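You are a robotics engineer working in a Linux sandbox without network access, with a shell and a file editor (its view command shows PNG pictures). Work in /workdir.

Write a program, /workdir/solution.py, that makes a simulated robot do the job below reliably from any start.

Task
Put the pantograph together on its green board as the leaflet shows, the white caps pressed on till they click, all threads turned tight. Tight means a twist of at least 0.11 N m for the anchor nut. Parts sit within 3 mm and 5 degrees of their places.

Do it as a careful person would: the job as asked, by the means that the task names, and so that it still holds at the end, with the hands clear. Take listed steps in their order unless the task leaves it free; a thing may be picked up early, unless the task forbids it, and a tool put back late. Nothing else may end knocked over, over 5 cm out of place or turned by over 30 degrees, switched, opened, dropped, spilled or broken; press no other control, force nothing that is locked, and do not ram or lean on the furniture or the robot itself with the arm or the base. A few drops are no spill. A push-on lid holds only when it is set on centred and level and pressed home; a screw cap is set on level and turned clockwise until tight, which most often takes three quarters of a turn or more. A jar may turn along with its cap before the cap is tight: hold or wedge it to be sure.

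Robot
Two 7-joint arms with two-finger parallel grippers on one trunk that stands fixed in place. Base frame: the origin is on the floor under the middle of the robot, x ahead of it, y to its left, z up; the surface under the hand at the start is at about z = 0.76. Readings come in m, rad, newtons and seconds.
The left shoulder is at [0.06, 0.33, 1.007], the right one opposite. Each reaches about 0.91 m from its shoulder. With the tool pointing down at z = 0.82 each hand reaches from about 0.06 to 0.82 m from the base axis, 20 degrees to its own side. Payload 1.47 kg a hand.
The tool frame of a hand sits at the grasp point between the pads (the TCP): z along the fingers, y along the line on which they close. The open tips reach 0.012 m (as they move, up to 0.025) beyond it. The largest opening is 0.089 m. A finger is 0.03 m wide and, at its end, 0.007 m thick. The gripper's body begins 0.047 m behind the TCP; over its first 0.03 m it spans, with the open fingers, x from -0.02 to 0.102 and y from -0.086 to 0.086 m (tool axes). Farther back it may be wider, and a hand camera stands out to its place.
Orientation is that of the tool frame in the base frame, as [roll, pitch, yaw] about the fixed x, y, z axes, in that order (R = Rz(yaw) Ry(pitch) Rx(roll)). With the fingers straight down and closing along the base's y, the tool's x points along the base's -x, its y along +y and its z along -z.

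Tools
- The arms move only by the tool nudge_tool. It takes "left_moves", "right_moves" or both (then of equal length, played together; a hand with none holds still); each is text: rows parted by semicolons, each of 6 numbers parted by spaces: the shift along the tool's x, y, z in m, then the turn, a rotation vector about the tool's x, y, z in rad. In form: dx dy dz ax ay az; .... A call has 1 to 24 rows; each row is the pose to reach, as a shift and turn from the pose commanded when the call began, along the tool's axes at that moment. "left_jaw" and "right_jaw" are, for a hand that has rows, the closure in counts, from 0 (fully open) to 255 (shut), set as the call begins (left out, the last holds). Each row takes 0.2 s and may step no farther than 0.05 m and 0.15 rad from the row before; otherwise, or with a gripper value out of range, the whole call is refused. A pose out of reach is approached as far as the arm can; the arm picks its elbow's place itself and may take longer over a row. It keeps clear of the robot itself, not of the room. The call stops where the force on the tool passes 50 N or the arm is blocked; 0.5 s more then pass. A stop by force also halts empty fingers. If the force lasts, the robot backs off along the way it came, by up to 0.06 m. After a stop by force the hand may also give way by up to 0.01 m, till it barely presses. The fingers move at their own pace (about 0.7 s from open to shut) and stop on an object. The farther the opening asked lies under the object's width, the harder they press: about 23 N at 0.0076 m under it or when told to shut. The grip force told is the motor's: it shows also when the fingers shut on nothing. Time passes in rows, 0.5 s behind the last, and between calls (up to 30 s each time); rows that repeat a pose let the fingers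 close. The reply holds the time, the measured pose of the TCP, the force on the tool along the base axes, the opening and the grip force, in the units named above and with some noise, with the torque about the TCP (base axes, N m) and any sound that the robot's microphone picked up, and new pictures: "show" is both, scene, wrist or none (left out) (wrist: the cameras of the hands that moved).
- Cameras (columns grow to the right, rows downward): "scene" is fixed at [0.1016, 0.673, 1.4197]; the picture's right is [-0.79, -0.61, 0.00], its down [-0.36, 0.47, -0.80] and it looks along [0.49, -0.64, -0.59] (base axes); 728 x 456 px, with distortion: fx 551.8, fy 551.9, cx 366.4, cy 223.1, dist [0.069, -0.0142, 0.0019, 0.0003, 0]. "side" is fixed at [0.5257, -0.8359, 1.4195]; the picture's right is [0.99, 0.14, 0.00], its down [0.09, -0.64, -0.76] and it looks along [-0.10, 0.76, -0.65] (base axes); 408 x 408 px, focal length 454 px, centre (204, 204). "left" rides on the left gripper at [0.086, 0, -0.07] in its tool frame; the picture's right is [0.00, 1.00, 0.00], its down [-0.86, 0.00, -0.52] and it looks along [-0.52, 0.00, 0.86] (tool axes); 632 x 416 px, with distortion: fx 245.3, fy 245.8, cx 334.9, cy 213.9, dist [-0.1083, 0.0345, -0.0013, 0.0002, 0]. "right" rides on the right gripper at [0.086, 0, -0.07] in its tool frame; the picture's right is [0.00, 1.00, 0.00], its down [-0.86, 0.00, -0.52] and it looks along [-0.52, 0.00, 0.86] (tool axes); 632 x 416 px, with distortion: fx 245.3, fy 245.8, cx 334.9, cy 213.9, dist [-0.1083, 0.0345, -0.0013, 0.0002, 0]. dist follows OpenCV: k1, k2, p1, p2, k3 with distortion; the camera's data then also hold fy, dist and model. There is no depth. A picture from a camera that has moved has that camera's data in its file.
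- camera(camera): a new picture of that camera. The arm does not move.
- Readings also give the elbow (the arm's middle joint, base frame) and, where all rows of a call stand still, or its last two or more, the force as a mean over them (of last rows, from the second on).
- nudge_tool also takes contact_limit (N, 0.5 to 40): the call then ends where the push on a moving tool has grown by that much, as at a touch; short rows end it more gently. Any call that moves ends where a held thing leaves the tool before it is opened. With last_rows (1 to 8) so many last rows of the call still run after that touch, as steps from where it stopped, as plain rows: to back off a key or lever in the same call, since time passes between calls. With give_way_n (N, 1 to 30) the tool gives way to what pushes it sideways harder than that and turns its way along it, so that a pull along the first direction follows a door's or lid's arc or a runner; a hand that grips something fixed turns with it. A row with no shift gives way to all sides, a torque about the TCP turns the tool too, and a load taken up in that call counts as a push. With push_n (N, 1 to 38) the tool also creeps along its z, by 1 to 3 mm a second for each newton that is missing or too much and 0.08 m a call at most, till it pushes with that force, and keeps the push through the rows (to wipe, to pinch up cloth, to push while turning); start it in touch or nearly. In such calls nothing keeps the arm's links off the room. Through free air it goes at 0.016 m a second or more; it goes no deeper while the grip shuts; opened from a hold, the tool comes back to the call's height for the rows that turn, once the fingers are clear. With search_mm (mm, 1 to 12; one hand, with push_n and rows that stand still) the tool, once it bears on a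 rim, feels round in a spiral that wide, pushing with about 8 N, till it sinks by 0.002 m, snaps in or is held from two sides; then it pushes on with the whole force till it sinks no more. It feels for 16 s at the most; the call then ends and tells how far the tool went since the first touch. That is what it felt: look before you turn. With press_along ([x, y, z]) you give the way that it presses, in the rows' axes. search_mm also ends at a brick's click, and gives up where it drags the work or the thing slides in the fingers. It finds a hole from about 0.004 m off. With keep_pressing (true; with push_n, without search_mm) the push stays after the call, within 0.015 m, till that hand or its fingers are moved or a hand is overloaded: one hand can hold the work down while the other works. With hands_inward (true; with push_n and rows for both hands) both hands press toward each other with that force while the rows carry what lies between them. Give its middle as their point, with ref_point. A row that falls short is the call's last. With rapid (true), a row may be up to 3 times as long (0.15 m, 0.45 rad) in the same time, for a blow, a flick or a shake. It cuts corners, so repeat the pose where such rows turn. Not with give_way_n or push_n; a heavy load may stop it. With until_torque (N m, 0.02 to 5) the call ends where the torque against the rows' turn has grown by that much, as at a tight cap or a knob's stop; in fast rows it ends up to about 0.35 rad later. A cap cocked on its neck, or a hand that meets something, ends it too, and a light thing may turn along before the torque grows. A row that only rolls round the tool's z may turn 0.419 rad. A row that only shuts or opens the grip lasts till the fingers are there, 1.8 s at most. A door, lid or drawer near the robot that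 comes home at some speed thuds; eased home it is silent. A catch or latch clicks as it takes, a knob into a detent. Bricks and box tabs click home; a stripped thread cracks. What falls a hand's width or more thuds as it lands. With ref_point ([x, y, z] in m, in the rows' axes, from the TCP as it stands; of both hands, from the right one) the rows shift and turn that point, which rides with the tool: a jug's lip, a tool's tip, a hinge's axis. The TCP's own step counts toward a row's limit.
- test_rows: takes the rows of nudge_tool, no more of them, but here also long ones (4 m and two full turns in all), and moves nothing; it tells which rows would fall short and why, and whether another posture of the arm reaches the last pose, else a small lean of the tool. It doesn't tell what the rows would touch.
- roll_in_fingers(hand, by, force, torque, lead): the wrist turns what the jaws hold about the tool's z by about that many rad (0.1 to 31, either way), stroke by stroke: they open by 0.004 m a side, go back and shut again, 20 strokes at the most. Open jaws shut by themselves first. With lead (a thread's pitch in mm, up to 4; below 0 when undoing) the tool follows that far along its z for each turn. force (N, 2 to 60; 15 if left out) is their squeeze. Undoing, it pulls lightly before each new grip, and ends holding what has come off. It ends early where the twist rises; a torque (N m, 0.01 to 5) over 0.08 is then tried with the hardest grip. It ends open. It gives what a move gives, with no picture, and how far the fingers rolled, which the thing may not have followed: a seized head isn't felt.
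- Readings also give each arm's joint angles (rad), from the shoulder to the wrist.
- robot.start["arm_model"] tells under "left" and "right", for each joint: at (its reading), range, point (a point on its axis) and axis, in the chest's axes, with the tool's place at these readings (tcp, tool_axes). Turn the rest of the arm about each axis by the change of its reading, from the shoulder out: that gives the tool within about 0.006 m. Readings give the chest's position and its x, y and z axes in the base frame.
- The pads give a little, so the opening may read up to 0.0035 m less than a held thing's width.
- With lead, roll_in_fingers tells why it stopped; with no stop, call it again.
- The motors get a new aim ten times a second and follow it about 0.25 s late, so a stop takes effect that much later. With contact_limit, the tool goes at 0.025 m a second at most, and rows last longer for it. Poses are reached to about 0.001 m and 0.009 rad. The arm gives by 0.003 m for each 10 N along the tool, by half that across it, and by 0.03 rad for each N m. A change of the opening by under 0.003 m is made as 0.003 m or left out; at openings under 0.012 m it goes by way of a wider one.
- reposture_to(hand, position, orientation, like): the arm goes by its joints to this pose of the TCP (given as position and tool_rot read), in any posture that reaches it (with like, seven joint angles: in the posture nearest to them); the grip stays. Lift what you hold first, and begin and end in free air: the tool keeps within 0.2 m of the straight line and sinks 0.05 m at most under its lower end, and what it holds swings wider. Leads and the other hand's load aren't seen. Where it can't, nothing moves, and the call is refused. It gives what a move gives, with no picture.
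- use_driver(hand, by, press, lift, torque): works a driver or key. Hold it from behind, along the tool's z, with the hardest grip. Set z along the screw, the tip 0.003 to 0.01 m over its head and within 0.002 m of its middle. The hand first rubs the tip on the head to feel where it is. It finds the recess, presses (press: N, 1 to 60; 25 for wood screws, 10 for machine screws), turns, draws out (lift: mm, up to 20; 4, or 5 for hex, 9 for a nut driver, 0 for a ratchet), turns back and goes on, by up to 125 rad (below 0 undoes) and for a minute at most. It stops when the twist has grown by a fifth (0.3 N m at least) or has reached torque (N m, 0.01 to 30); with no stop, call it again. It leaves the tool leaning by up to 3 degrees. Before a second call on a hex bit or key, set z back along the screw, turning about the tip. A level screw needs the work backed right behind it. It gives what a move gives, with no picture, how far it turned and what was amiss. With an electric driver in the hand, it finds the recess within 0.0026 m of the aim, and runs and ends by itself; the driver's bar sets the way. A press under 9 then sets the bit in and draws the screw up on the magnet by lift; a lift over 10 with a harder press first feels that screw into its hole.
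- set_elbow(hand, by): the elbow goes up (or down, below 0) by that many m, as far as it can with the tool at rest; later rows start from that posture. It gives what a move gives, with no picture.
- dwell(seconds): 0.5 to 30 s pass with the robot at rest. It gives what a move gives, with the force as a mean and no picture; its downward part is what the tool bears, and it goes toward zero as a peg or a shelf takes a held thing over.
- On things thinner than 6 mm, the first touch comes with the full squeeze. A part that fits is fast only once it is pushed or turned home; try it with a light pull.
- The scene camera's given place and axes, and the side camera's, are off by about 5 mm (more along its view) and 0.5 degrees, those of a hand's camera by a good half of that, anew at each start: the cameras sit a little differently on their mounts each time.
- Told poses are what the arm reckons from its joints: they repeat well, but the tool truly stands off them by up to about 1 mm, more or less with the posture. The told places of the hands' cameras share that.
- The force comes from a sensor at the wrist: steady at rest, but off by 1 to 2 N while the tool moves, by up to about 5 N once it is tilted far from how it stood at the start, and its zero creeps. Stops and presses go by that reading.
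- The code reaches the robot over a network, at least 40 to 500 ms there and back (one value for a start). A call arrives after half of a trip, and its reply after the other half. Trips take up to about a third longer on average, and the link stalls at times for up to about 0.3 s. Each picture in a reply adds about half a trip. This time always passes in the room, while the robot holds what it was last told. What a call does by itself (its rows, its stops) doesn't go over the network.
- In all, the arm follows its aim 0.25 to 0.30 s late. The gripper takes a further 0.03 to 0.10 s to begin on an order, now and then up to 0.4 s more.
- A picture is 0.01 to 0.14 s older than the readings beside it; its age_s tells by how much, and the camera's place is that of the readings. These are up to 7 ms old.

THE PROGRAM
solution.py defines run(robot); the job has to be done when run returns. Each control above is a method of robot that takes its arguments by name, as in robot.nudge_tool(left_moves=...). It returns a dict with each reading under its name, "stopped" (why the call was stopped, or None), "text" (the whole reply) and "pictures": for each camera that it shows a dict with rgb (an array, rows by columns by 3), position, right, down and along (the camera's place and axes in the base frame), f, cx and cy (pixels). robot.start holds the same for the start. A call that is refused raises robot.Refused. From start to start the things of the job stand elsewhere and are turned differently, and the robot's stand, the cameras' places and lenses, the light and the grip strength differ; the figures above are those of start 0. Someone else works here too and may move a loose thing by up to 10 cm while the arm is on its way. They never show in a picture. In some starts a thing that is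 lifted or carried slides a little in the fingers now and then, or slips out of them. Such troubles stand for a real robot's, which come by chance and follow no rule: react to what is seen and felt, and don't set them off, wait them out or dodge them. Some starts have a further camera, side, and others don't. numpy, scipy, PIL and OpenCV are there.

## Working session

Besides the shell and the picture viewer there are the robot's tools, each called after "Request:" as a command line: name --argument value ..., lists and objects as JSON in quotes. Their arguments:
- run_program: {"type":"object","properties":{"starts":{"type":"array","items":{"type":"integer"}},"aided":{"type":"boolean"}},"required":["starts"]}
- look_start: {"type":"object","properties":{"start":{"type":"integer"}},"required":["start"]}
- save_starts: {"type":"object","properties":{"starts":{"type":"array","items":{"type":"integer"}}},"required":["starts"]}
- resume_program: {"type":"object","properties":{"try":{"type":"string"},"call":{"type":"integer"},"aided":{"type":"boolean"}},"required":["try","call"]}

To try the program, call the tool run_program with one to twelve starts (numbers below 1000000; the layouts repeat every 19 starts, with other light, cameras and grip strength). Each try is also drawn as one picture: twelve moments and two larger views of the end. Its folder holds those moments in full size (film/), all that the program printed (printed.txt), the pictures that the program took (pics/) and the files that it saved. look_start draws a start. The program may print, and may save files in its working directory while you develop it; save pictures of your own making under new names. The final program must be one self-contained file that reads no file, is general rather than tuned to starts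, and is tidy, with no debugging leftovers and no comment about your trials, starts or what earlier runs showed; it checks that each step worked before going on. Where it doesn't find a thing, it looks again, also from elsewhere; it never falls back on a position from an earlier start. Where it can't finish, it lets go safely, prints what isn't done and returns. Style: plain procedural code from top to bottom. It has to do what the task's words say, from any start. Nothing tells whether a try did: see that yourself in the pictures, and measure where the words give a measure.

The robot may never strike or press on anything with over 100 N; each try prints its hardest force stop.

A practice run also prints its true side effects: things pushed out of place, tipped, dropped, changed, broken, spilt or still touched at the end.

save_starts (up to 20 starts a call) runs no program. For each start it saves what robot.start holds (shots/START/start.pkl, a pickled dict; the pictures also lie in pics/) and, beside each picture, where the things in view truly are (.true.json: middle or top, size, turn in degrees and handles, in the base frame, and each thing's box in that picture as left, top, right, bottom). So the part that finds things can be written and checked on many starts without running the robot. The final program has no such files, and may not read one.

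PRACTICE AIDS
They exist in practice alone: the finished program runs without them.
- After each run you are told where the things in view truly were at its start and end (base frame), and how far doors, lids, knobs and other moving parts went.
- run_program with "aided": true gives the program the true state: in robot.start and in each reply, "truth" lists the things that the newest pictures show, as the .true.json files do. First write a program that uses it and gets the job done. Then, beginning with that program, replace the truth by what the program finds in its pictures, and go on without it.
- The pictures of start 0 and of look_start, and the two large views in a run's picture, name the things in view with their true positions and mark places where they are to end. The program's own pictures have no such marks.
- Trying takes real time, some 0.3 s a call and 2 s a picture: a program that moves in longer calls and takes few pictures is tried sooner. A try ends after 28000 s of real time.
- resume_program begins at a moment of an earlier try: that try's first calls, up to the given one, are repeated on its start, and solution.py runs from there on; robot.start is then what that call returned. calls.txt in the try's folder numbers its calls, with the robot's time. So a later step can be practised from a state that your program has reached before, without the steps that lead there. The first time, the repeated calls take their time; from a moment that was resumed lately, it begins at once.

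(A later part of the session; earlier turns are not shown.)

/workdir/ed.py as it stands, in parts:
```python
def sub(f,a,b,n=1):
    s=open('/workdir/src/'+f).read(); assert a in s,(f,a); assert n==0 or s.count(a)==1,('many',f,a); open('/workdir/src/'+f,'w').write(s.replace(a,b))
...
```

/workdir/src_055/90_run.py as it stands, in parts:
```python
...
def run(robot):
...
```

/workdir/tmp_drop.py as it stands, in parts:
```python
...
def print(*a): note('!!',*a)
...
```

```bash
cd /workdir && sed -n 1560,2080p solution.py
```

```text
    costs = costs[keep] + 50 * lift + [0, 1.5, 0.3, 0.1] @ (needed > lift)
    keep, lift, costs = keep[lift <= drop], lift[lift <= drop], costs[lift <= drop]
    places, axes = places[keep] + UP * lift[:, None], axes[keep]
    costs += [99, 0, 2, 0.4] @ (lift_needed(maps[1:], places, axes, body) > [[-2 * MM], [0], [-5 * MM], [-10 * MM]])
    best = None
    for index in np.argsort(costs)[:8]:
        if costs[index] < bound and (high := strain(hand, places[index] + UP * 0.05, axes[index])) < 1:
            worst = max(high, strain(hand, places[index], axes[index]))
            if worst < 1 and costs[index] + 0.5 * worst < bound:
                bound = costs[index] + 0.5 * worst
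                best = bound, (origins[keep[index]], frames[keep[index]]), (places[index], axes[index])
    return best


def plan_carry(part, starts, ends, hands, bound, manner=None):
    """The best way for one of these hands to take a part from one of the starts to one of the ends, or None."""
    (width, ways), maps, best = grips(part, manner), relief(without=part), None
    for (cost, hold), hand in product(ways, hands):
        tilts = [-(choices[1][:, 2] @ hold[1][2]).min() for choices in (starts, ends)]
        if min(tilts) < 0.48 or cost + 1.2 * sum(np.arccos(np.minimum(tilts, 1)) ** 2) > bound:
            continue
        start = best_stance(hand, starts, hold, width, maps, bound - cost)
        end = start and best_stance(hand, ends, hold, width, maps, bound - cost - start[0])
        if end:
            bound = cost + start[0] + end[0]
            best = {"hand": hand, "part": part, "hold": hold, "width": width, "start": start[1], "end": end[1],
                    "end tool": end[2], "drop": compose(end[2], hold)[0][2] - end[1][0][2], "cost": bound}
    return best


def choices_of(poses, drop=0.0):
    """Entries of an origin, a frame and a cost as three arrays, and how far over them the part may be let go."""
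    return *map(np.array, zip(*poses)), drop


def as_it_lies(part):
    return choices_of((part["pose"][0], frame, 0) for frame in grip_frames(part["kind"], part["pose"]))


def on_its_seat(step):
    kind, (origin, frame) = STEPS[step][0], seat(step)
    return choices_of(((origin, way, 0) for way in (frame @ HALF_TURN if kind in ARM_HALF else SPINS)),
                      DROP.get(kind, 0.5 * MM))


def manner_for(kind):
    return "straight" if kind == "nut" else None


def plan_fitting(step, part, bound):
    """A way to take a part straight to its seat. One that lies askew is better stood up first, if it can stand."""
    if lies_askew(part) and part["kind"] != "holder":
        return None
    return plan_carry(part, as_it_lies(part), on_its_seat(step), HANDS, bound, manner_for(part["kind"]))


def free_spots(step, part, hands, count):
    """A few poses on the mats and the board with room for this part, near it and in these hands' reach.
    An arm needs only its middle borne."""
    kind, heights = part["kind"], relief(without=part)[0]
    stamp(heights, STEPS[step][0], seat(step))
    grid = plane_grid(STATE["home"], MAP_HALF - 1e-6, 0, CELL)
    for name in RECESSES:
        heights[length((grid - board_point(SPOTS[name]))[..., :2]) < RECESS_RADIUS] += MM
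    spots = []
    for level in LEVELS[1:]:
        borne, room = (ndimage.distance_transform_edt(free) * CELL
                       for free in (np.abs(heights - level) < 0.3 * MM, heights < level + 0.3 * MM))
        points = (grid + UP * level)[::2, ::2][borne[::2, ::2] > 5 * MM]
        for spin in turn(UP * bearing(STATE["board"][1][:, 0])) @ SPINS[:12 if kind in ARM_HALF else 1]:
            if kind in ARM_HALF:
                line = points[:, None] + np.linspace(-1, 1, 21)[:, None] * (ARM_HALF[kind][0] - 0.008) * spin[:, 0]
                clear = np.minimum(room[cells(line)].min(1) - 0.008, borne[cells(line[:, 6:-6])].min(1))
            else:
                clear = borne[cells(points)] - (0.018 if kind == "holder" else SHAPES[kind][0][2])
            costs = 25 * np.maximum(0.024 - clear, 0) + 0.5 * length(points - part["pose"][0]) + 99 * (clear < 4 * MM)
            for hand in hands:
                costs += 6 * np.maximum(np.abs(length((points - shoulder(hand))[:, :2]) - 0.51) - 0.14, 0)
            for _ in range(count if len(points) else 0):
                index = costs.argmin()
                spots.append((costs[index], points[index], spin))
                costs[length(points - points[index]) < 0.035] = np.inf
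    return sorted(spots, key=lambda spot: spot[0])[:count]


def nearer_hand(point):
    return min(HANDS, key=lambda hand: length(point - shoulder(hand)))


def put_aside(step, part, hands, tilts, count):
    """Poses in which to leave a part on some free spots, at each of these tilts."""
    kind, poses = part["kind"], []
    for (cost, point, spin), tilt in product(free_spots(step, part, hands, count), {*tilts, *np.negative(tilts)}):
        if kind in ARM_HALF:
            height = ARM_HALF[kind][1 if tilt else 2]
            poses += [(point + UP * height, frame, cost) for frame in spin @ HALF_TURN @ turn([tilt, 0, 0])]
        else:
            poses += [(point + UP * depth_below(kind, frame[:, 2]), frame, cost + abs(tilt) - min(tilts))
                      for frame in SPINS[::1 + (len(tilts) > 1)] @ turn([0, tilt, 0])]
    return choices_of(poses, 9 * MM)


def stood_up(step, part, hands):
    """A part that is let go a little tilted rights itself, and so does an arm that was on its edge."""
    kind = part["kind"]
    if kind in ARM_HALF:
        tilts = [0.5 * (roll_of(part["pose"]) > ON_EDGE)]
    else:
        tilts = [0, 0.26] if kind == "nut" else [0, 0.26, 0.44]
    return put_aside(step, part, hands, tilts, 3)


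def plan_laying_ready(step, part, hand):
    """A way to leave a part where this hand can go on with it. If it lies askew, that hand will lean far
    over as it takes it, so it must then also have room for that and point the right way."""
    kind, askew = part["kind"], lies_askew(part)
    rests = put_aside(step, part, {hand, nearer_hand(part["pose"][0])}, [np.pi / 2 * askew], 7)
    goal, manner = on_its_seat("holder" if kind == "holder" else step), manner_for(kind)
    if askew and kind != "holder":
        goal, manner = stood_up(step, part, {hand}), None
    for _ in range(3):
        later = plan_carry(part, (*rests[:3], 0), goal, [hand], 6, manner)
        if not later:
            break
        origin, frame = later["start"]
        ways = frame @ (HALF_TURN if kind in ARM_HALF else SPINS)
        ends = choices_of(((origin, way, later["cost"]) for way in ways), rests[3])
        for first in (None, "faces")[:1 + askew]:
            if plan := plan_carry(part, as_it_lies(part), ends, HANDS, 12, first):
                return plan
        rests[2][length(rests[0] - origin) < 0.02] += 99
    return None


def plan_set_down(step, part):
    """A way to stand a part up or to clear it off this step's seat, or else to lay it ready for that."""
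    kind, plans = part["kind"], []
    if kind != "holder" and (lies_askew(part) or kind != STEPS[step][0]):
        for hand in HANDS:
            ends = stood_up(step, part, {hand, nearer_hand(seat(step)[0]) if kind == "nut" else hand})
            plans.append(plan_carry(part, as_it_lies(part), ends, [hand], 7))
    if not any(plan and plan["cost"] < 3.5 for plan in plans) and not (kind in ARM_HALF and lies_askew(part)):
        plans += [plan_laying_ready(step, part, hand) for hand in HANDS]
    # Failing that, a small part is let go where it tips on its side, or is just brought into the open.
    tilt = tilt_of(part["pose"])
    for tilts in ([min(tilt, 1.85)], [tilt]):
        if kind in SHAPES and not any(plans):
            ends = put_aside(step, part, {nearer_hand(part["pose"][0])}, tilts, 5)
            plans = [plan_carry(part, as_it_lies(part), ends, HANDS, 12)]
    return min(filter(None, plans), key=lambda plan: plan["cost"], default=None)


def plan_sliding(part):
    """An arm that lies flat and hemmed in can be slid under the shut fingertips. This is the hand, its pose
    on the arm, and the shift that wins the most room for the fingers beside it; or None."""
    (origin, frame), (reach, half, thick) = part["pose"], ARM_HALF[part["kind"]]
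    maps, hand = relief(without=part), nearer_hand(origin)
    axes = tool_axes(bearing(frame[:, 0] * np.sign(frame[:, 0] @ flat(outward(hand, origin)))))
    line = origin + np.outer(np.linspace(half - reach, reach - half, 21), frame[:, 0])
    middle = origin + np.outer([-0.01, 0.01], frame[:, 0])
    # The table's edge is not mapped, so the arm's middle stays by or between the things that lie on the table.
    ground = maps[0] * ~wider_than(maps[-1] < TABLE_Z + MM, 0.025)
    tops = (line[6:-6, None] + np.outer([0, -4 * MM, 4 * MM], axes[:, 1])).reshape(-1, 3)
    tops = tops[np.argsort(length(tops - origin))] + UP * (thick + tip_reach(0))

    def free(margin, places, *widths):
        return lift_needed(maps[margin], places, axes[None], np.concatenate(hand_points(*widths))) < 0

    def room(shift):
        return min(free(2, line + shift + UP * (tip_reach(2 * half) - MM), 2 * half, 2 * half + SLACK).sum(), 8)

    def rubs(shift):
        return (maps[(slice(1, 4), *cells(line + shift))] > line[:, 2]).sum()

    best, most = None, room(0)
    for way in np.r_[SPINS[::2] @ frame[:, 0], SPINS[::6] @ STATE["board"][1][:, 0]] * [1, 1, 0]:
        places = tops[free(1, tops, 0)]
        for shift in np.outer(np.arange(5, 120, 5) * MM, way):
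            places = places[free(1, places + shift, 0)]
            borne = np.abs(ground[cells(middle + shift)] + thick - origin[2]).max() < 2.5 * MM
            if not (borne and len(places)) or rubs(shift) > rubs(0) + 4 or strain(hand, places[0] + shift, axes) == 1:
                break
            if (gain := room(shift) - 8 * length(shift)) > most:
                best, most = (hand, places[0], axes, shift), gain
    return best


# ---------------------------------------------------------------- handling a part

# How far above its seat a part is clear of what it goes on, and how far above it is safely on.
LEAD = {"foot": 9, "tracer": 9, "long": 22, "short": 22, "cap": 12, "nut": 15, "holder": 21, "ring": 19}
ENGAGED = {"foot": 3.2, "tracer": 3.2, "long": 3, "short": 3, "cap": 4, "nut": 7.5, "holder": 3, "ring": 5}
# Where to try in turn until a part goes on: a spiral, longer along the camera's view, where sight is least sure.
NUDGES = [(flat(np.pi + 2.4 * (k - 1))[:2] * np.sqrt(k) * [0.6, 0.4] - [0.3, 0]) * MM for k in range(16)]
NUT_TORQUE = 0.18
NUT_PITCH_MM = 0.8


def tool_of(view):
    return view["tool"], view["tool_axes"]


def centred(kind, grip):
    """The fingers close on a round part from both sides alike."""
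    return grip if kind in ARM_HALF else (grip[0] * [1, 0, 1], grip[1])


def pick(plan):
    """Take a part as planned, after a last look, and note how it sits between the fingers."""
    hand, part, width = plan["hand"], plan["part"], plan["width"]
    kind, pose = part["kind"], part["pose"]
    place, axes = compose(plan["start"], invert(plan["hold"]))
    above = unit(UP - axes[2, 1] * axes[:, 1])
    view = look_from(hand, place + above * HOVER, axes, width + SLACK)
    tare(hand)
    spread = np.array([3 * MM, 3 * MM, 0.3 * MM, 0.002, 0.002, 0.05])
    seen, edges = fit_pose(kind, pose, [view], spread, reaches=(5, 4, 3, 2))
    if edges < 0.35 or length(seen[0] - pose[0]) > 4 * MM:
        raise Setback(f"a {kind} has moved")
    frame = turn(UP * turn_of(seen[1] @ pose[1].T)[2]) @ plan["start"][1]
    place, axes = compose((seen[0], frame), invert(plan["hold"]))
    if feel_down(hand, place, axes, 5, 5 * MM, above) and tool_pose(hand)[0][2] > place[2] + 1.5 * MM:
        STATE["shunned"].append((hand, place, axes))
        raise Setback(f"something is in the way beside a {kind}")
    hold_still(hand, 6, width=0, show="wrist")
    if not closed_on(hand, width):
        STATE["shunned"].append((hand, place, axes))
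        raise Setback(f"the fingers did not close on a {kind}")
    view = last_view(hand)
    # Between the dark fingers a black foot shows less well than it did from above.
    held, edges = (seen, edges) if kind == "foot" else fit_pose(kind, seen, [view], spread * [1, 1, 0.5, 1, 1, 1])
    grip = centred(kind, compose(invert(tool_of(view)), held))
    STATE["loose"] = [other for other in STATE["loose"] if other is not part]
    STATE["held"] = {"kind": kind, "width": width, "grip": grip, "taken at": (place, axes)}
    if kind in ARM_HALF:
        STATE["cleats"] += [pose[0] + side * CLEAT_AT * ARM_HALF[kind][0] * pose[1][:, 0] for side in (-1, 1)]
    rise(hand, HOVER)


def check_grip(view):
    """Follow a part that has slid in the fingers. One camera cannot tell how far off a small part is,
    so that is taken to be unchanged."""
    held = STATE["held"]
    kind, grip = held["kind"], held["grip"]
    pose = compose(tool_of(view), grip)
    if kind in ARM_HALF:
        frame, spread = view["tool_axes"], [3 * MM, MM, 0.5 * MM, 0.005, 0.03, 0.02]
    else:
        ray, side = unit(pose[0] - view["place"]), view["tool_axes"][:, 1]
        frame, spread = np.c_[cross(side, ray), side, ray], [1.5 * MM, 0.3 * MM, 0.02 * MM, 0.001, 0.02, 0.001]
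    pose, edges = fit_pose(kind, pose, [view], spread, frame, (5, 4, 3, 2))
    now = centred(kind, compose(invert(tool_of(view)), pose))
    if edges > 0.35 and (kind in ARM_HALF or length(now[0] - grip[0]) > MM):
        held["grip"] = now


def release(hand):
    STATE["held"] = None
    hold_still(hand, 4, opening(hand) + SLACK + MM)
    rise(hand, 0.03)


def put_down(hand, place, axes):
    """Lower what is held until it touches, let go, and tell where it was left."""
    travel(hand, place + UP * HOVER, axes, rest=2)
    tare(hand)
    move(hand, place + UP * 0.012, step=6 * MM, contact_limit=5)
    feel_down(hand, place - UP * 2 * MM, axes, 3)
    pose = compose(tool_pose(hand), STATE["held"]["grip"])
    release(hand)
    return pose


def slide(hand, place, axes, shift):
    """Set the shut fingertips on a part and draw it along. They slip, so it has to be looked for afterwards."""
    travel(hand, place + UP * 0.015, axes, 0, rest=3)
    tare(hand)
    if feel_down(hand, place - UP * 3 * MM, axes, 3, step=MM):
        hold_still(hand, 5, push_n=8)
        follow(hand, path_to(hand, tool_pose(hand)[0] + shift, axes, 6 * MM), rest=2, push_n=8)
    rise(hand, 0.03)


def over_seat(step, axes):
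    """The tool's pose, with axes near these, that puts the held part on its seat."""
    (origin, frame), grip = seat(step), STATE["held"]["grip"]
    if STEPS[step][0] in ARM_HALF:
        axes = frame * np.sign((frame.T @ axes @ grip[1]).diagonal()) @ grip[1].T
    else:
        axes = turn(swing(axes @ grip[1][:, 2], UP)) @ axes
    return origin - axes @ grip[0], axes


def refit_board(views):
    """Follow the board from close by, with a narrow search too, as a wide one is drawn to what stands beside it."""
    before, fits = STATE["board"], []
    for reaches in ((3, 2, 2), (8, 5, 3, 2)):
        fits.append((fit_board(views, reaches), STATE["board"]))
        STATE["board"] = before
    share, board = max(fits, key=lambda fit: fit[0])
    if share < 0.42 or length(board[0] - before[0]) > 6 * MM:
        raise Setback("the board has moved")
    STATE["board"] = board


def ease_in(hand, goal):
    """Push down lightly, giving way to the sides, for as long as the tool sinks. Tells its height then."""
    before = np.inf
    while goal < (height := tool_pose(hand)[0][2]) < before - 0.7 * MM:
        hold_still(hand, 10, push_n=3.5, give_way_n=1, press_along=list(-tool_pose(hand)[1][2]))
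        before = height
    return height


def put_on(step, plan):
    """Bring the held part over its seat by sight, and lower it until it is felt to be on."""
    hand, kind, axes = plan["hand"], STEPS[step][0], plan["end tool"][1]
    lead, engaged = UP * LEAD[kind] * MM, ENGAGED[kind] * MM + plan["drop"]
    place, axes = over_seat(step, axes)
    first = look_from(hand, place + lead + UP * 0.03, axes)
    refit_board([first])
    check_grip(first)
    for nudge in NUDGES:
        place, axes = over_seat(step, axes)
        move(hand, place + lead + UP * 2 * MM, axes, step=0.01, rest=3, show="wrist")
        tare(hand)
        view = last_view(hand)
        refit_board([first, view])
        check_grip(view)
        place, axes = over_seat(step, axes)
        place = place + nudge @ [cross(axes[:, 1], -UP), axes[:, 1]]
        feel_down(hand, place - UP * 2 * MM, axes, 3)
        if ease_in(hand, place[2] + min(engaged, 2 * MM + plan["drop"])) < place[2] + engaged:
            return
        rise(hand, place[2] + lead[2] + 8 * MM - tool_pose(hand)[0][2])
    raise Setback(f"the {kind} would not go on")


def press(hand, force):
    """Press straight down where the hand is. The arm gives about its shoulder, so the aim swings that way."""
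    place, axes = tool_pose(hand)
    reach = unit(place - shoulder(hand))
    above = unit(UP - reach[2] * reach)
    if not feel_down(hand, place - above * force * 1.1 * MM, axes, force, 1.25 * MM, above):
        move(hand, tool_pose(hand)[0], axes, step=5 * MM, contact_limit=force)


def tighten(plan):
    """Turn the nut between the fingers until the twist has twice running risen to the torque."""
    hand, firm = plan["hand"], 0
    place = np.r_[tool_pose(hand)[0][:2], seat("nut")[0][2] + plan["hold"][0][2] + 1.5 * MM]
    for _ in range(9):
        STATE["reply"] = STATE["robot"].roll_in_fingers(hand=hand, by=12, lead=NUT_PITCH_MM, torque=NUT_TORQUE)
        forget_aim(hand)
        stopped = STATE["reply"]["stopped"] or ""
        firm = firm + 1 if "twist" in stopped else 0
        if firm == 2 or "nothing" in stopped:
            break
        # The hand drifts and lags behind the sinking nut, so it is brought back while the fingers are open.
        move(hand, place, step=2 * MM, rest=2, contact_limit=5)
    rise(hand, 0.03)
    return firm == 2


def fasten(step, plan, middle):
    """Tighten a nut, or press home a cap with the shut fingertips, that is on its pin. Tells whether it is fast."""
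    hand, axes = plan["hand"], plan["end tool"][1]
    if STEPS[step][0] == "nut":
        place = middle - axes @ plan["hold"][0]
        travel(hand, place + UP * HOVER, axes, plan["width"] + SLACK, rest=2)
        return not feel_down(hand, place, axes, 5, step=5 * MM) and tighten(plan)
    corner = [-0.012 * np.clip(axes[2, 0] / 0.08, -1, 1), 0, tip_reach(0)]
    place = middle + UP * SHAPES["cap"][0][1] - axes @ corner
    travel(hand, place + UP * 0.012, axes, 0, rest=3)
    if feel_down(hand, place - UP * 4 * MM, axes, 3, step=MM):
        press(hand, 29)
    rise(hand, 0.03)
    # A cap that was home already does not click again.
    return STATE["clicked"] or middle[2] < seat(step)[0][2] + 0.5 * MM


def fit_part(step, plan):
    """Take a part to its seat and fasten it. Tells whether it is fast."""
    hand, kind = plan["hand"], STEPS[step][0]
    pick(plan)
    STATE["clicked"] = False
    put_on(step, plan)
    STATE["held"] = None
    if kind == "nut":
        return tighten(plan)
    if kind == "cap":
        press(hand, 24)
    release(hand)
    return kind != "cap" or STATE["clicked"]


def look_at_seat(step, hand, felt):
    """The pose of this step's part, if it is on its spot, and whether it is right down on its seat.
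    A part that was felt to go on needs less proof than one that may have fallen there."""
    kind = STEPS[step][0]
    STATE["done"].append(step)
    try:
        views = close_views(seat(step)[0], (-1.0, 0, 1.0), 0.15 if kind in ARM_HALF else 0.11, hand)
    finally:
        STATE["done"].pop()
    refit_board(views)
    origin, frame = seat(step)
    floor = max(LEVELS[2], origin[2] - 8.5 * MM)
    fits = [fit_pose(kind, (origin + UP * lift * MM, frame), views, [2 * MM] * 3 + [0.05] * 3, floor=floor)
            for lift in range(0, 17 if kind == "holder" else 5, 4)]
    pose, edges = max(fits, key=lambda fit: fit[1])
    ends = np.array([[-1, 0, 0], [1, 0, 0]]) * (ARM_HOLES[kind][-1] if kind in ARM_HALF else 0)
    miss = pose[0] + ends @ pose[1].T - origin - ends @ frame.T
    inside = surface(kind)[::9] * 0.6 if kind in ARM_HALF else inner_points(kind)[0][0]
    colour = colour_votes(views, "grey" if kind == "ring" else COLOUR_OF[kind], pose[0] + inside @ pose[1].T).mean()
    if edges < (0.3 if felt else 0.48) or colour < 0.45 or length(miss[:, :2]).max() > 2.8 * MM:
        return None, False
    return pose, np.abs(miss[:, 2]).max() < (1.6 if kind in ("foot", "tracer") else 2.4) * MM and tilt_of(pose) < 0.13


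def recover():
    """After a setback, put back what is still held, let go of anything else, and get the hand into free air."""
    hand = STATE["working"]
    if STATE["held"]:
        put_down(hand, *STATE["held"]["taken at"])
    elif reading(hand, "gripper_force") > 5:
        release(hand)
    rise(hand, max(0.85 - tool_pose(hand)[0][2], 0))


# ---------------------------------------------------------------- the job

def lying_near(points, distance):
    """The loose parts that come within a distance of these points, seen from above."""
    return [part for part in STATE["loose"]
            if length((skin(part["kind"], part["pose"])[::9, None] - points)[..., :2]).min() < distance]


def next_part(step):
    """The part to handle next, looked at from close by: one that lies on this step's seat, or else the
    surest of the kind that it wants. If that could not be taken before, what lies against it may go first."""
    kind, spots, _ = STEPS[step]
    if not any(part["kind"] == kind for part in STATE["loose"]):
        survey()
    parts = lying_near(board_point(np.linspace(SPOTS[spots[0]], SPOTS[spots[-1]], 30)), 0.014)
    parts = parts or [part for part in STATE["loose"] if part["kind"] == kind]
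    if not parts:
        raise Setback(f"no {kind} is in sight")
    part = max(parts, key=merit)
    if doubts(part):
        part = max(lying_near(skin(part["kind"], part["pose"])[::9], 0.012), key=merit)
    inspect(part)
    return part


def set_down(step, part):
    """Put a part down where and how it lies better for the job, or slide it there."""
    if plan := plan_set_down(step, part):
        pick(plan)
        pose = put_down(plan["hand"], *compose(plan["end"], invert(plan["hold"])))
        STATE["loose"].append({"kind": part["kind"], "pose": pose, "score": 9, "laid": True})
    elif part["kind"] in ARM_HALF and (way := plan_sliding(part)):
        slide(*way)
        survey()
    else:
        STATE["phantoms"].append((part["kind"], part["pose"][0]))
        raise Setback(f"there is no way to take a {part['kind']} as it lies")


def carry_out(step):
    """Do one step of the leaflet, starting afresh after a setback. Tells whether it is done."""
    (kind, spots, _), fitting, fast, upset, in_doubt = STEPS[step], None, False, False, False
    for _ in range(16):
        try:
            if upset:
                recover()
                survey()
            if fitting and in_doubt:
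                pose, seated = look_at_seat(step, fitting["hand"], fast)
                if seated and (fast or kind not in ("cap", "nut")):
                    return True
                if pose and kind in ("cap", "nut"):
                    upset, fast = False, fasten(step, fitting, pose[0])
                    continue
                if pose and spots == ["boss"]:
                    set_down(step, {"kind": kind, "pose": (pose[0], np.eye(3))})
                elif not upset:
                    survey()
            upset = fast = in_doubt = False
            part = next_part(step)
            plan = part["kind"] == kind and plan_fitting(step, part, 6 if part.get("laid") else 4)
            if plan:
                fitting, in_doubt = plan, True
                fast = fit_part(step, plan)
            else:
                set_down(step, part)
        except STATE["setbacks"] as setback:
            print(f"{step}: {setback}")
            upset = in_doubt = True
    return False


def assemble():
    """Do the steps in order for as long as they succeed."""
    find_board()
    for hand in ("right", "left"):
        calibrate(hand)
    for step in STEPS:
        if not carry_out(step):
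            return
        STATE["done"].append(step)


def run(robot):
    begin(robot)
    attempt(assemble)
    attempt(recover)
    if "table" in STATE:
        attempt(park, STATE["working"])
    left = [step for step in STEPS if step not in STATE["done"]]
    print(f"Not done: {', '.join(left)}." if left else "The pantograph is put together.")
```

```bash
cd /workdir && cat lastv.py; python3 lastv.py 056 && cp v/lastv.png v/lastv056.png; python3 lastv.py 057 && cp v/lastv.png v/lastv057.png
```

```text
import sys,glob,cv2,numpy as np
run=sys.argv[1]; ims=[]
for d in sorted(glob.glob(f'runs/{run}_start*')):
    f=sorted(glob.glob(d+'/pics/*.png'))[-2]
    im=cv2.resize(cv2.imread(f),(474,312)); cv2.putText(im,d.split('start')[1],(5,20),0,0.7,(255,255,255),2); ims.append(im)
while len(ims)%3: ims.append(ims[0]*0)
cv2.imwrite('v/lastv.png',np.vstack([np.hstack(ims[i:i+3]) for i in range(0,len(ims),3)]))
```

View /workdir/v/lastv056.png

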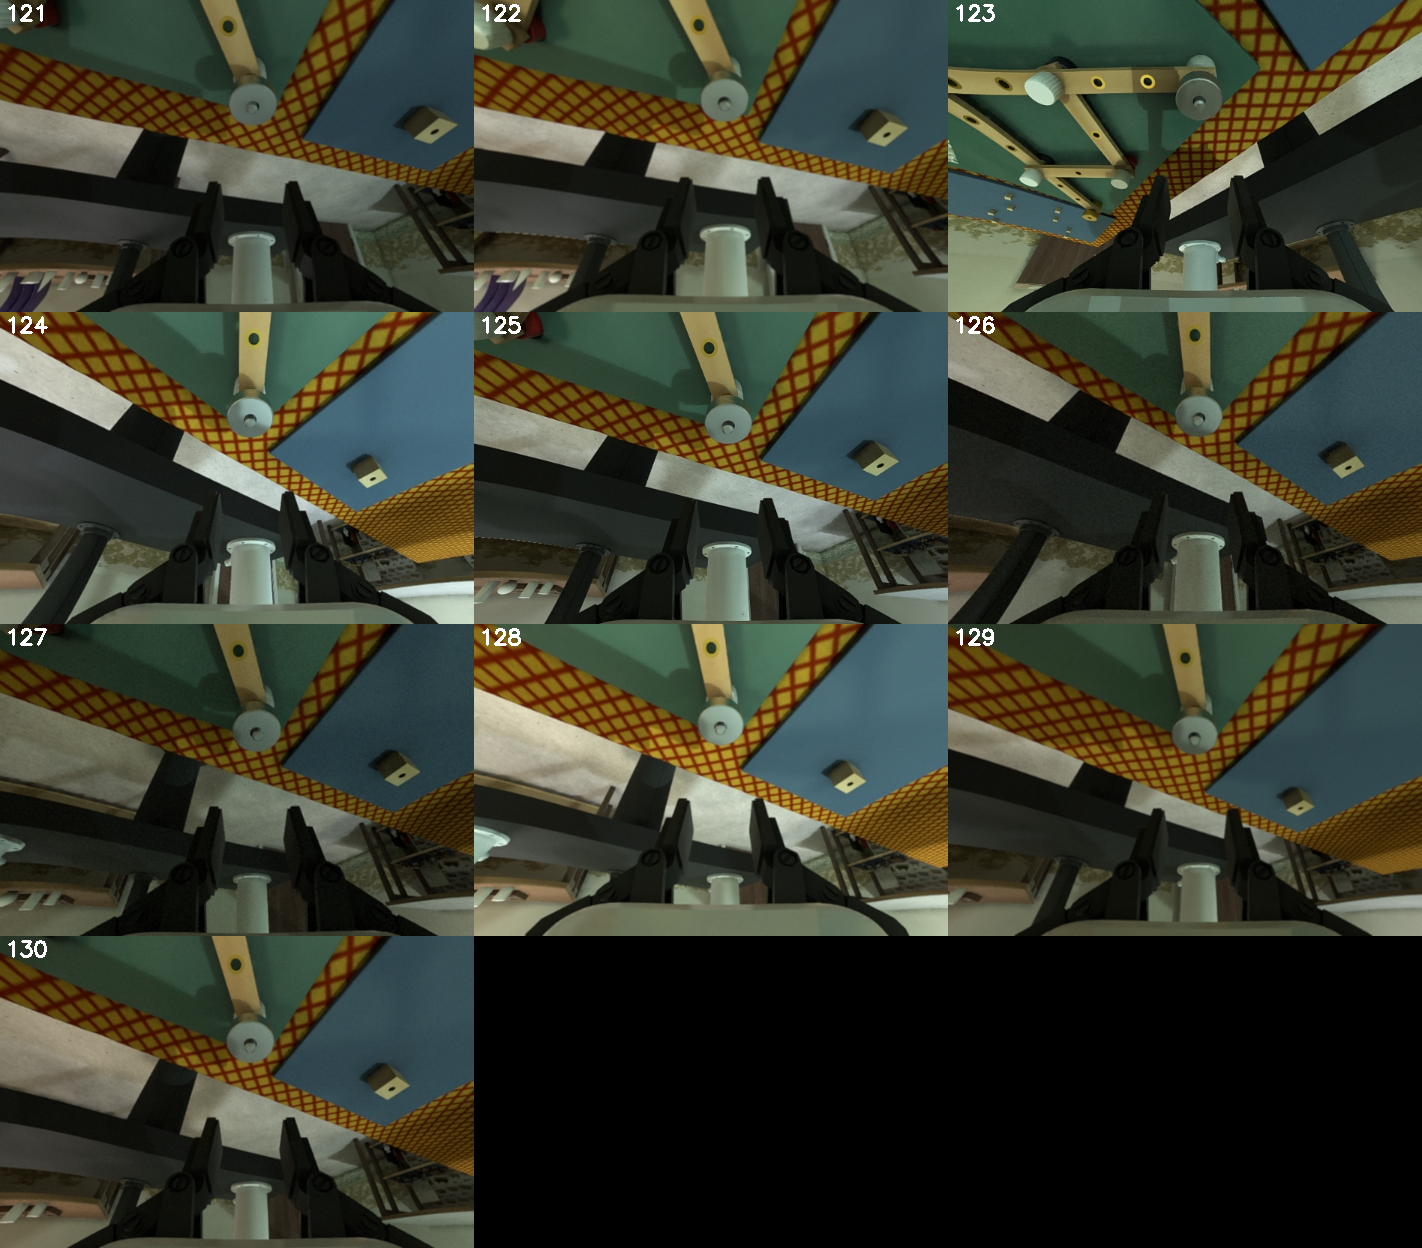

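View /workdir/v/lastv057.png

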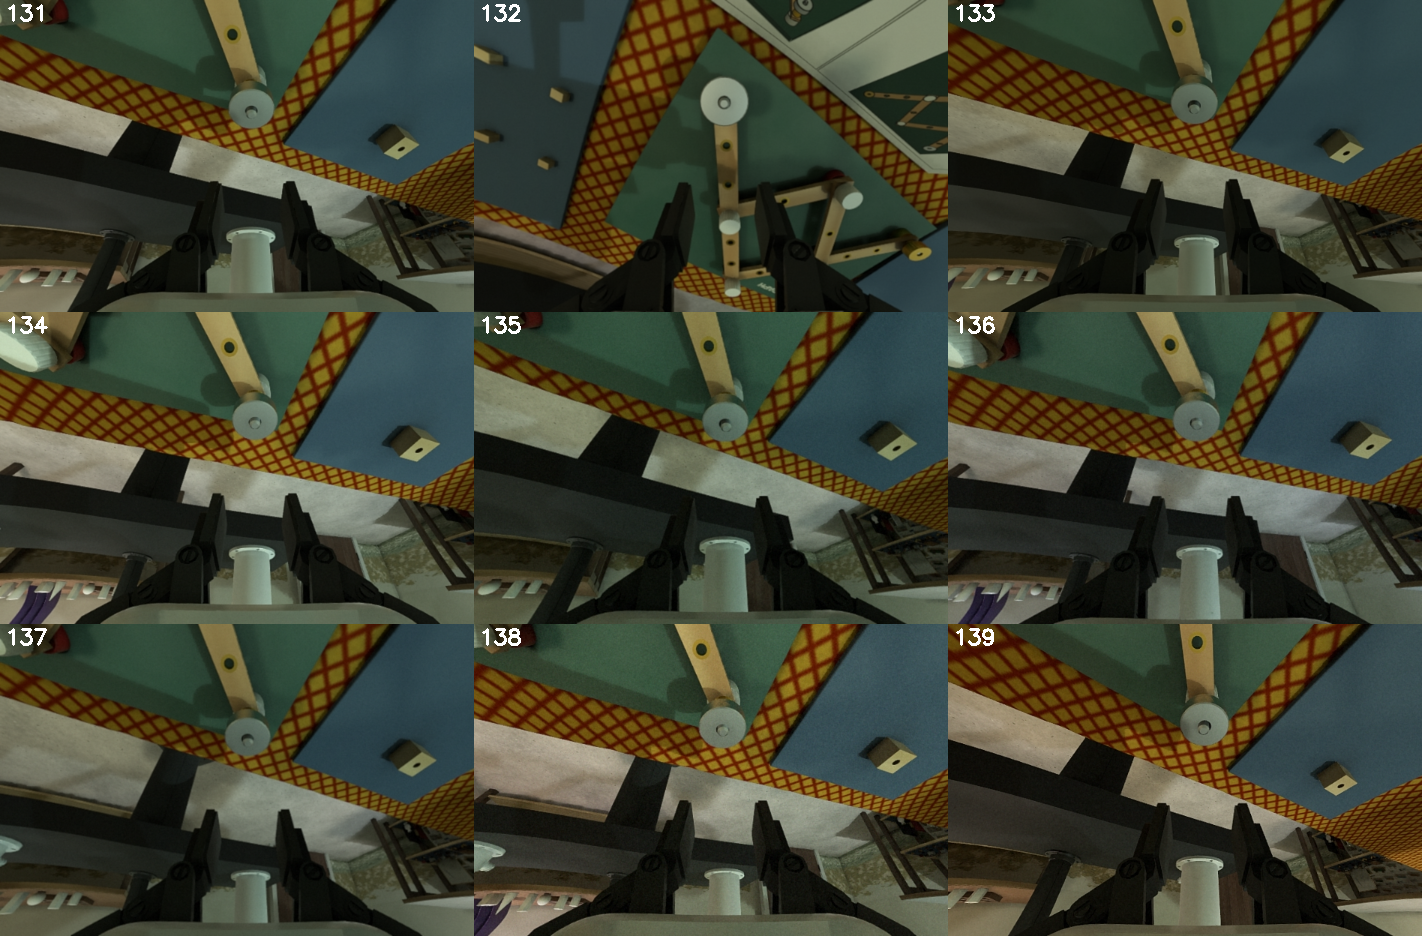

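```bash
cd /workdir; cat leaf.py | head -30; ls -t v | grep -i leaf | head -20
```

```text
from geo import *
import glob,sys
b0=np.array([0.74,0.292,0.765]); b1=np.array([0.72,-0.107,0.765]); up=np.array([0.096,0.0,0.285])
e1=(b1-b0)/np.linalg.norm(b1-b0); e2=up-e1*(up@e1); e2/=np.linalg.norm(e2)
def rect(p,u0,u1,v0,v1,res):
    U,V=np.meshgrid(np.arange(u0,u1,res),np.arange(v1,v0,-res))
    X=b0+U[...,None]*e1+V[...,None]*e2
    uv=proj(p,X.reshape(-1,3)).reshape(*U.shape,2).astype(np.float32)
    return cv2.remap(p['rgb'],uv[...,0],uv[...,1],cv2.INTER_CUBIC)
fs=sorted(glob.glob('runs/002_start0/pics/*left.png'))[1:]
p=loadpic(fs[0]); cv2.imwrite('v/leaf.png',rect(p,-0.02,0.42,-0.02,0.32,0.0003)[:,:,::-1])
for i,f in enumerate(fs[1:13]):
    p=loadpic(f)
    im=cv2.resize(p['rgb'][::-1,::-1][90:],None,fx=2.5,fy=2.5,interpolation=cv2.INTER_CUBIC)
    im=np.clip(im*1.5,0,255).astype(np.uint8)
    cv2.imwrite(f'v/leaf{i}.png',im[:,:,::-1])
leaf11.png
leaf10.png
leaf9.png
leaf8.png
leaf7.png
leaf6.png
leaf5.png
leaf4.png
leaf3.png
leaf2.png
leaf1.png
leaf0.png
leaf.png
```

View /workdir/v/leaf.png

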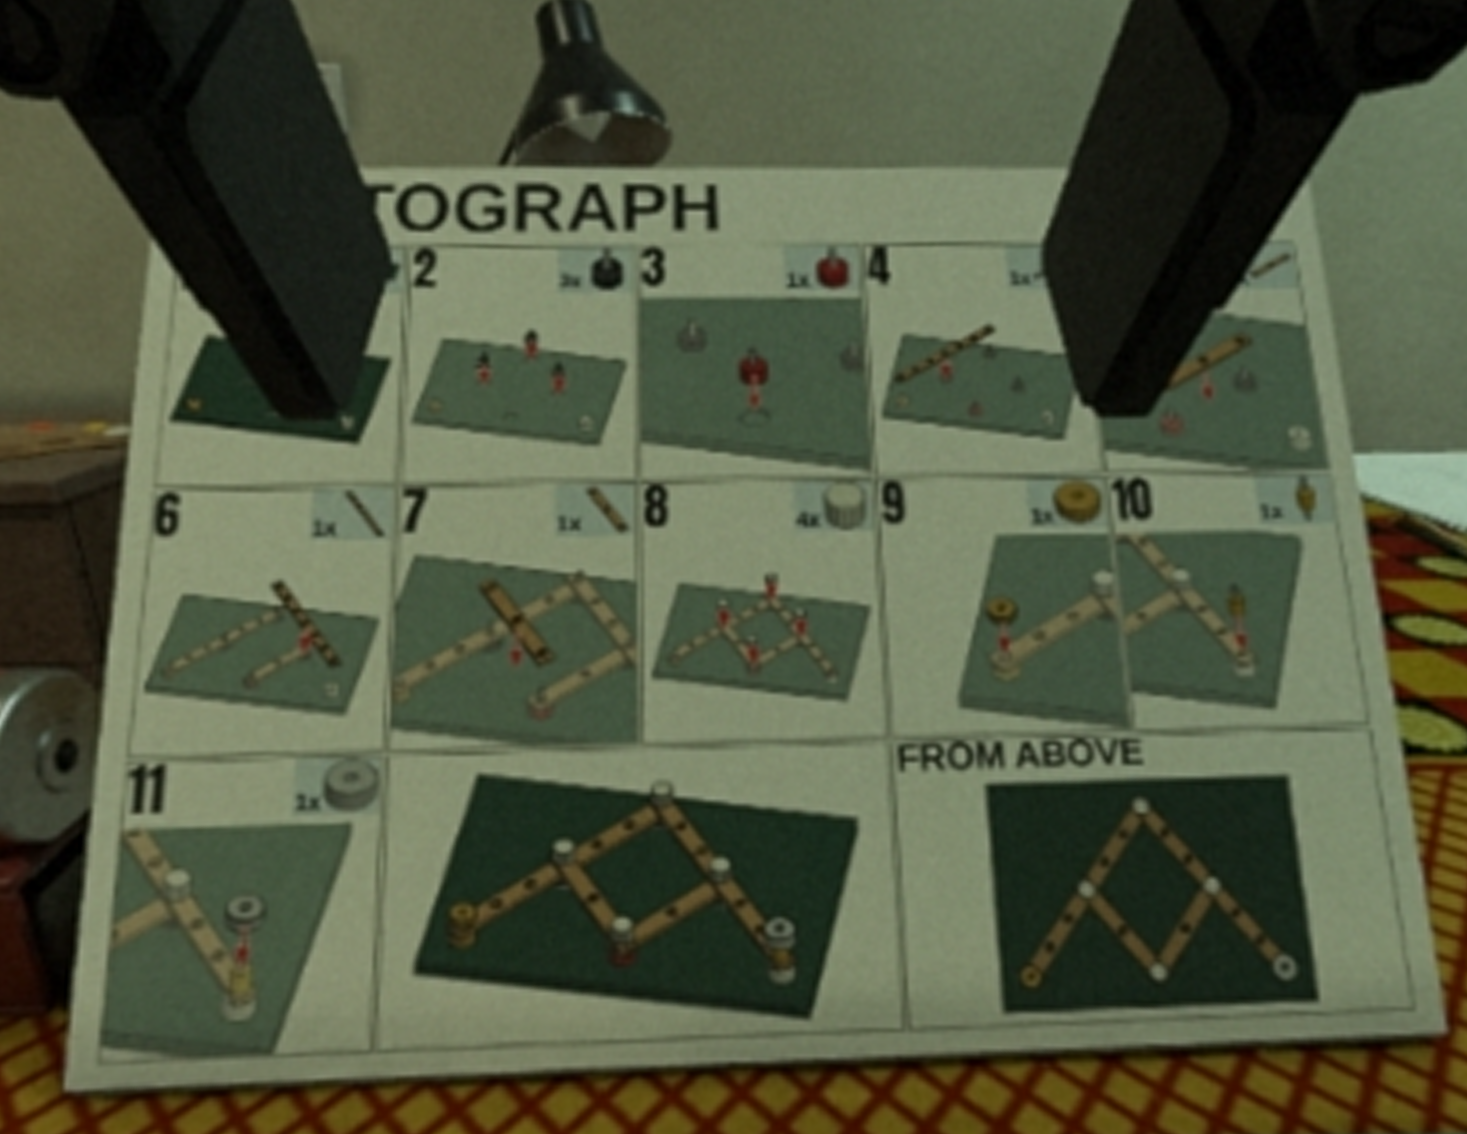

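```bash
cd /workdir && head -5 src/70_plan.py; tail -c 200 src/65_survey.py | cat -A | tail -3; grep -n "setbacks\"\] =" -B2 src/*; grep -n "def run" -A12 src/90_run.py; cat build.py
```

```text
# ---------------------------------------------------------------- choosing a grip

SLACK = 9 * MM
HOVER = 0.04
SPINS = np.array([turn(UP * angle) for angle in np.arange(24) * np.pi / 12])
 views = STATE["views"] + views$
        closer = map_table(views, *map_ground(views))$
        STATE["table"] = np.where(STATE["table"] > LEVELS[2], np.minimum(closer, STATE["table"]), STATE["table"])$
src/65_survey.py-8-                 cleats=[], clicked=False, surveys=-1, aim={}, tare={}, arm={}, mount={}, tint={})
src/65_survey.py-9-    # A refused call and a fit that finds nothing to work on are setbacks like any other.
src/65_survey.py:10:    STATE["setbacks"] = (Setback, robot.Refused, ValueError)
86:def run(robot):
87-    begin(robot)
88-    attempt(assemble)
89-    attempt(recover)
90-    if "table" in STATE:
91-        attempt(park, STATE["working"])
92-    left = [step for step in STEPS if step not in STATE["done"]]
93-    print(f"Not done: {', '.join(left)}." if left else "The pantograph is put together.")
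import glob,sys,re
s=''.join(open(f).read() for f in sorted(glob.glob('/workdir/src/*.py')))
open('/workdir/core.py','w').write(s)
if sys.argv[1:]==['final']:
    s=''.join(l for l in s.splitlines(True) if not l.rstrip().endswith('#D'))
else:
    for f in sys.argv[1:]: s+='\n\n'+open(f).read()
open('/workdir/solution.py','w').write(s.rstrip()+'\n')
```

```bash
cd /workdir && printf '\n\n' >> src/65_survey.py && python3 - <<'E'
from ed import *
sub('src/65_survey.py','(Setback, robot.Refused, ValueError)','(Setback, robot.Refused, ValueError, IndexError)')
sub('src/90_run.py','def run(robot):\n','def run(robot):\n    """Do the job, leave the hands empty and clear, and tell what is left to do."""\n')
E
python3 build.py final && python3 - <<'E'
import re
L=open('/workdir/solution.py').read().split('\n')
for i,l in enumerate(L):
    if (l.startswith('def ') or l.startswith('class ') or l.startswith('# -----') or l.startswith('@')) and not L[i-1].startswith('@'):
        j=i-1;n=0
        while L[j]=='' : n+=1;j-=1
        if n!=2 and not L[j].startswith('# -----'): print(i+1,n,l)
    if l!=l.rstrip(): print('trail',i+1)
    if len(l)>120: print('long',i+1)
print(len(L))
E
diff solution.py sol_056.py; python3 -m pyflakes solution.py 2>&1 | head -3; grep -n "#" solution.py | grep -v "# ----" | cut -c1-150
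```

```text
2083
1463,1464d1462
< 
< 
python3.13: No module named pyflakes
20:# The board, in its own frame: the origin in the middle of its top, x towards the lettering.
36:# The leaflet's steps in order: the part, the spots it goes on, and the height of its middle.
45:# The hand, in the tool frame.
476:# Ranges of log(red / green), log(blue / green), log(blue / red) and log(green), each taken
477:# against the colour of the board, so that the light and the camera's cast drop out.
531:# A step from the board to the cloth that neither shade on the board nor the cloth's pattern shows.
662:# Each is a stack of cylinders (from, to, radius) up its axis, from the middle of the widest one.
674:# A loose arm lies on two cleats. This is one of them, and how far out it stands as a share of half the arm.
677:# Rolled further than this about its length, an arm does not fall flat by itself.
1046:# The palm, the camera, the box behind the palm and the wrist, in the tool frame.
1111:    # What isn't ground is floor if it lies before the table or beside it, and a thing if it lies further on.
1134:    # A wide thing may be as tall as a leaning card that hides that much of the table.
1270:    # A refused call and a fit that finds nothing to work on are setbacks like any other.
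1451:        # A part that every survey finds there again, and no other in its stead, needs less proof.
1473:# How far above its seat the fingers may have to leave a part, which then drops in.
1510:            # An arm that is held by its very end is good only for being laid down elsewhere.
1530:        # There is room between its cleats. Anywhere else, an arm may lie on another one.
1559:    # The fingers do without their margin only where nothing else will do.
1705:    # Failing that, a small part is let go where it tips on its side, or is just brought into the open.
1722:    # The table's edge is not mapped, so the arm's middle stays by or between the things that lie on the table.
1751:# How far above its seat a part is clear of what it goes on, and how far above it is safely on.
1754:# Where to try in turn until a part goes on: a spiral, longer along the camera's view, where sight is least sure.
1791:    # Between the dark fingers a black foot shows less well than it did from above.
1920:        # The hand drifts and lags behind the sinking nut, so it is brought back while the fingers are open.
1939:    # A cap that was home already does not click again.Traceback (most recent call last):
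  File "<stdin>", line 2, in <module>
  File "/workdir/ed.py", line 2, in sub
    s=open('/workdir/src/'+f).read(); assert a in s,(f,a); assert n==0 or s.count(a)==1,('many',f,a); open('/workdir/src/'+f,'w').write(s.replace(a,b))
      ~~~~^^^^^^^^^^^^^^^^^^^
FileNotFoundError: [Errno 2] No such file or directory: '/workdir/src/src/65_survey.py'
```

```bash
cd /workdir && python3 - <<'E'
from ed import *
sub('65_survey.py','(Setback, robot.Refused, ValueError)','(Setback, robot.Refused, ValueError, IndexError)')
sub('90_run.py','def run(robot):\n','def run(robot):\n    """Do the job, leave the hands empty and clear, and tell what is left to do."""\n')
E
python3 build.py final && diff solution.py sol_056.py; python3 -c "import solution" && cp solution.py sol_058.py
```

```text
1271c1271
<     STATE["setbacks"] = (Setback, robot.Refused, ValueError, IndexError)
---
>     STATE["setbacks"] = (Setback, robot.Refused, ValueError)
1463,1464d1462
< 
< 
2076d2073
<     """Do the job, leave the hands empty and clear, and tell what is left to do."""
```

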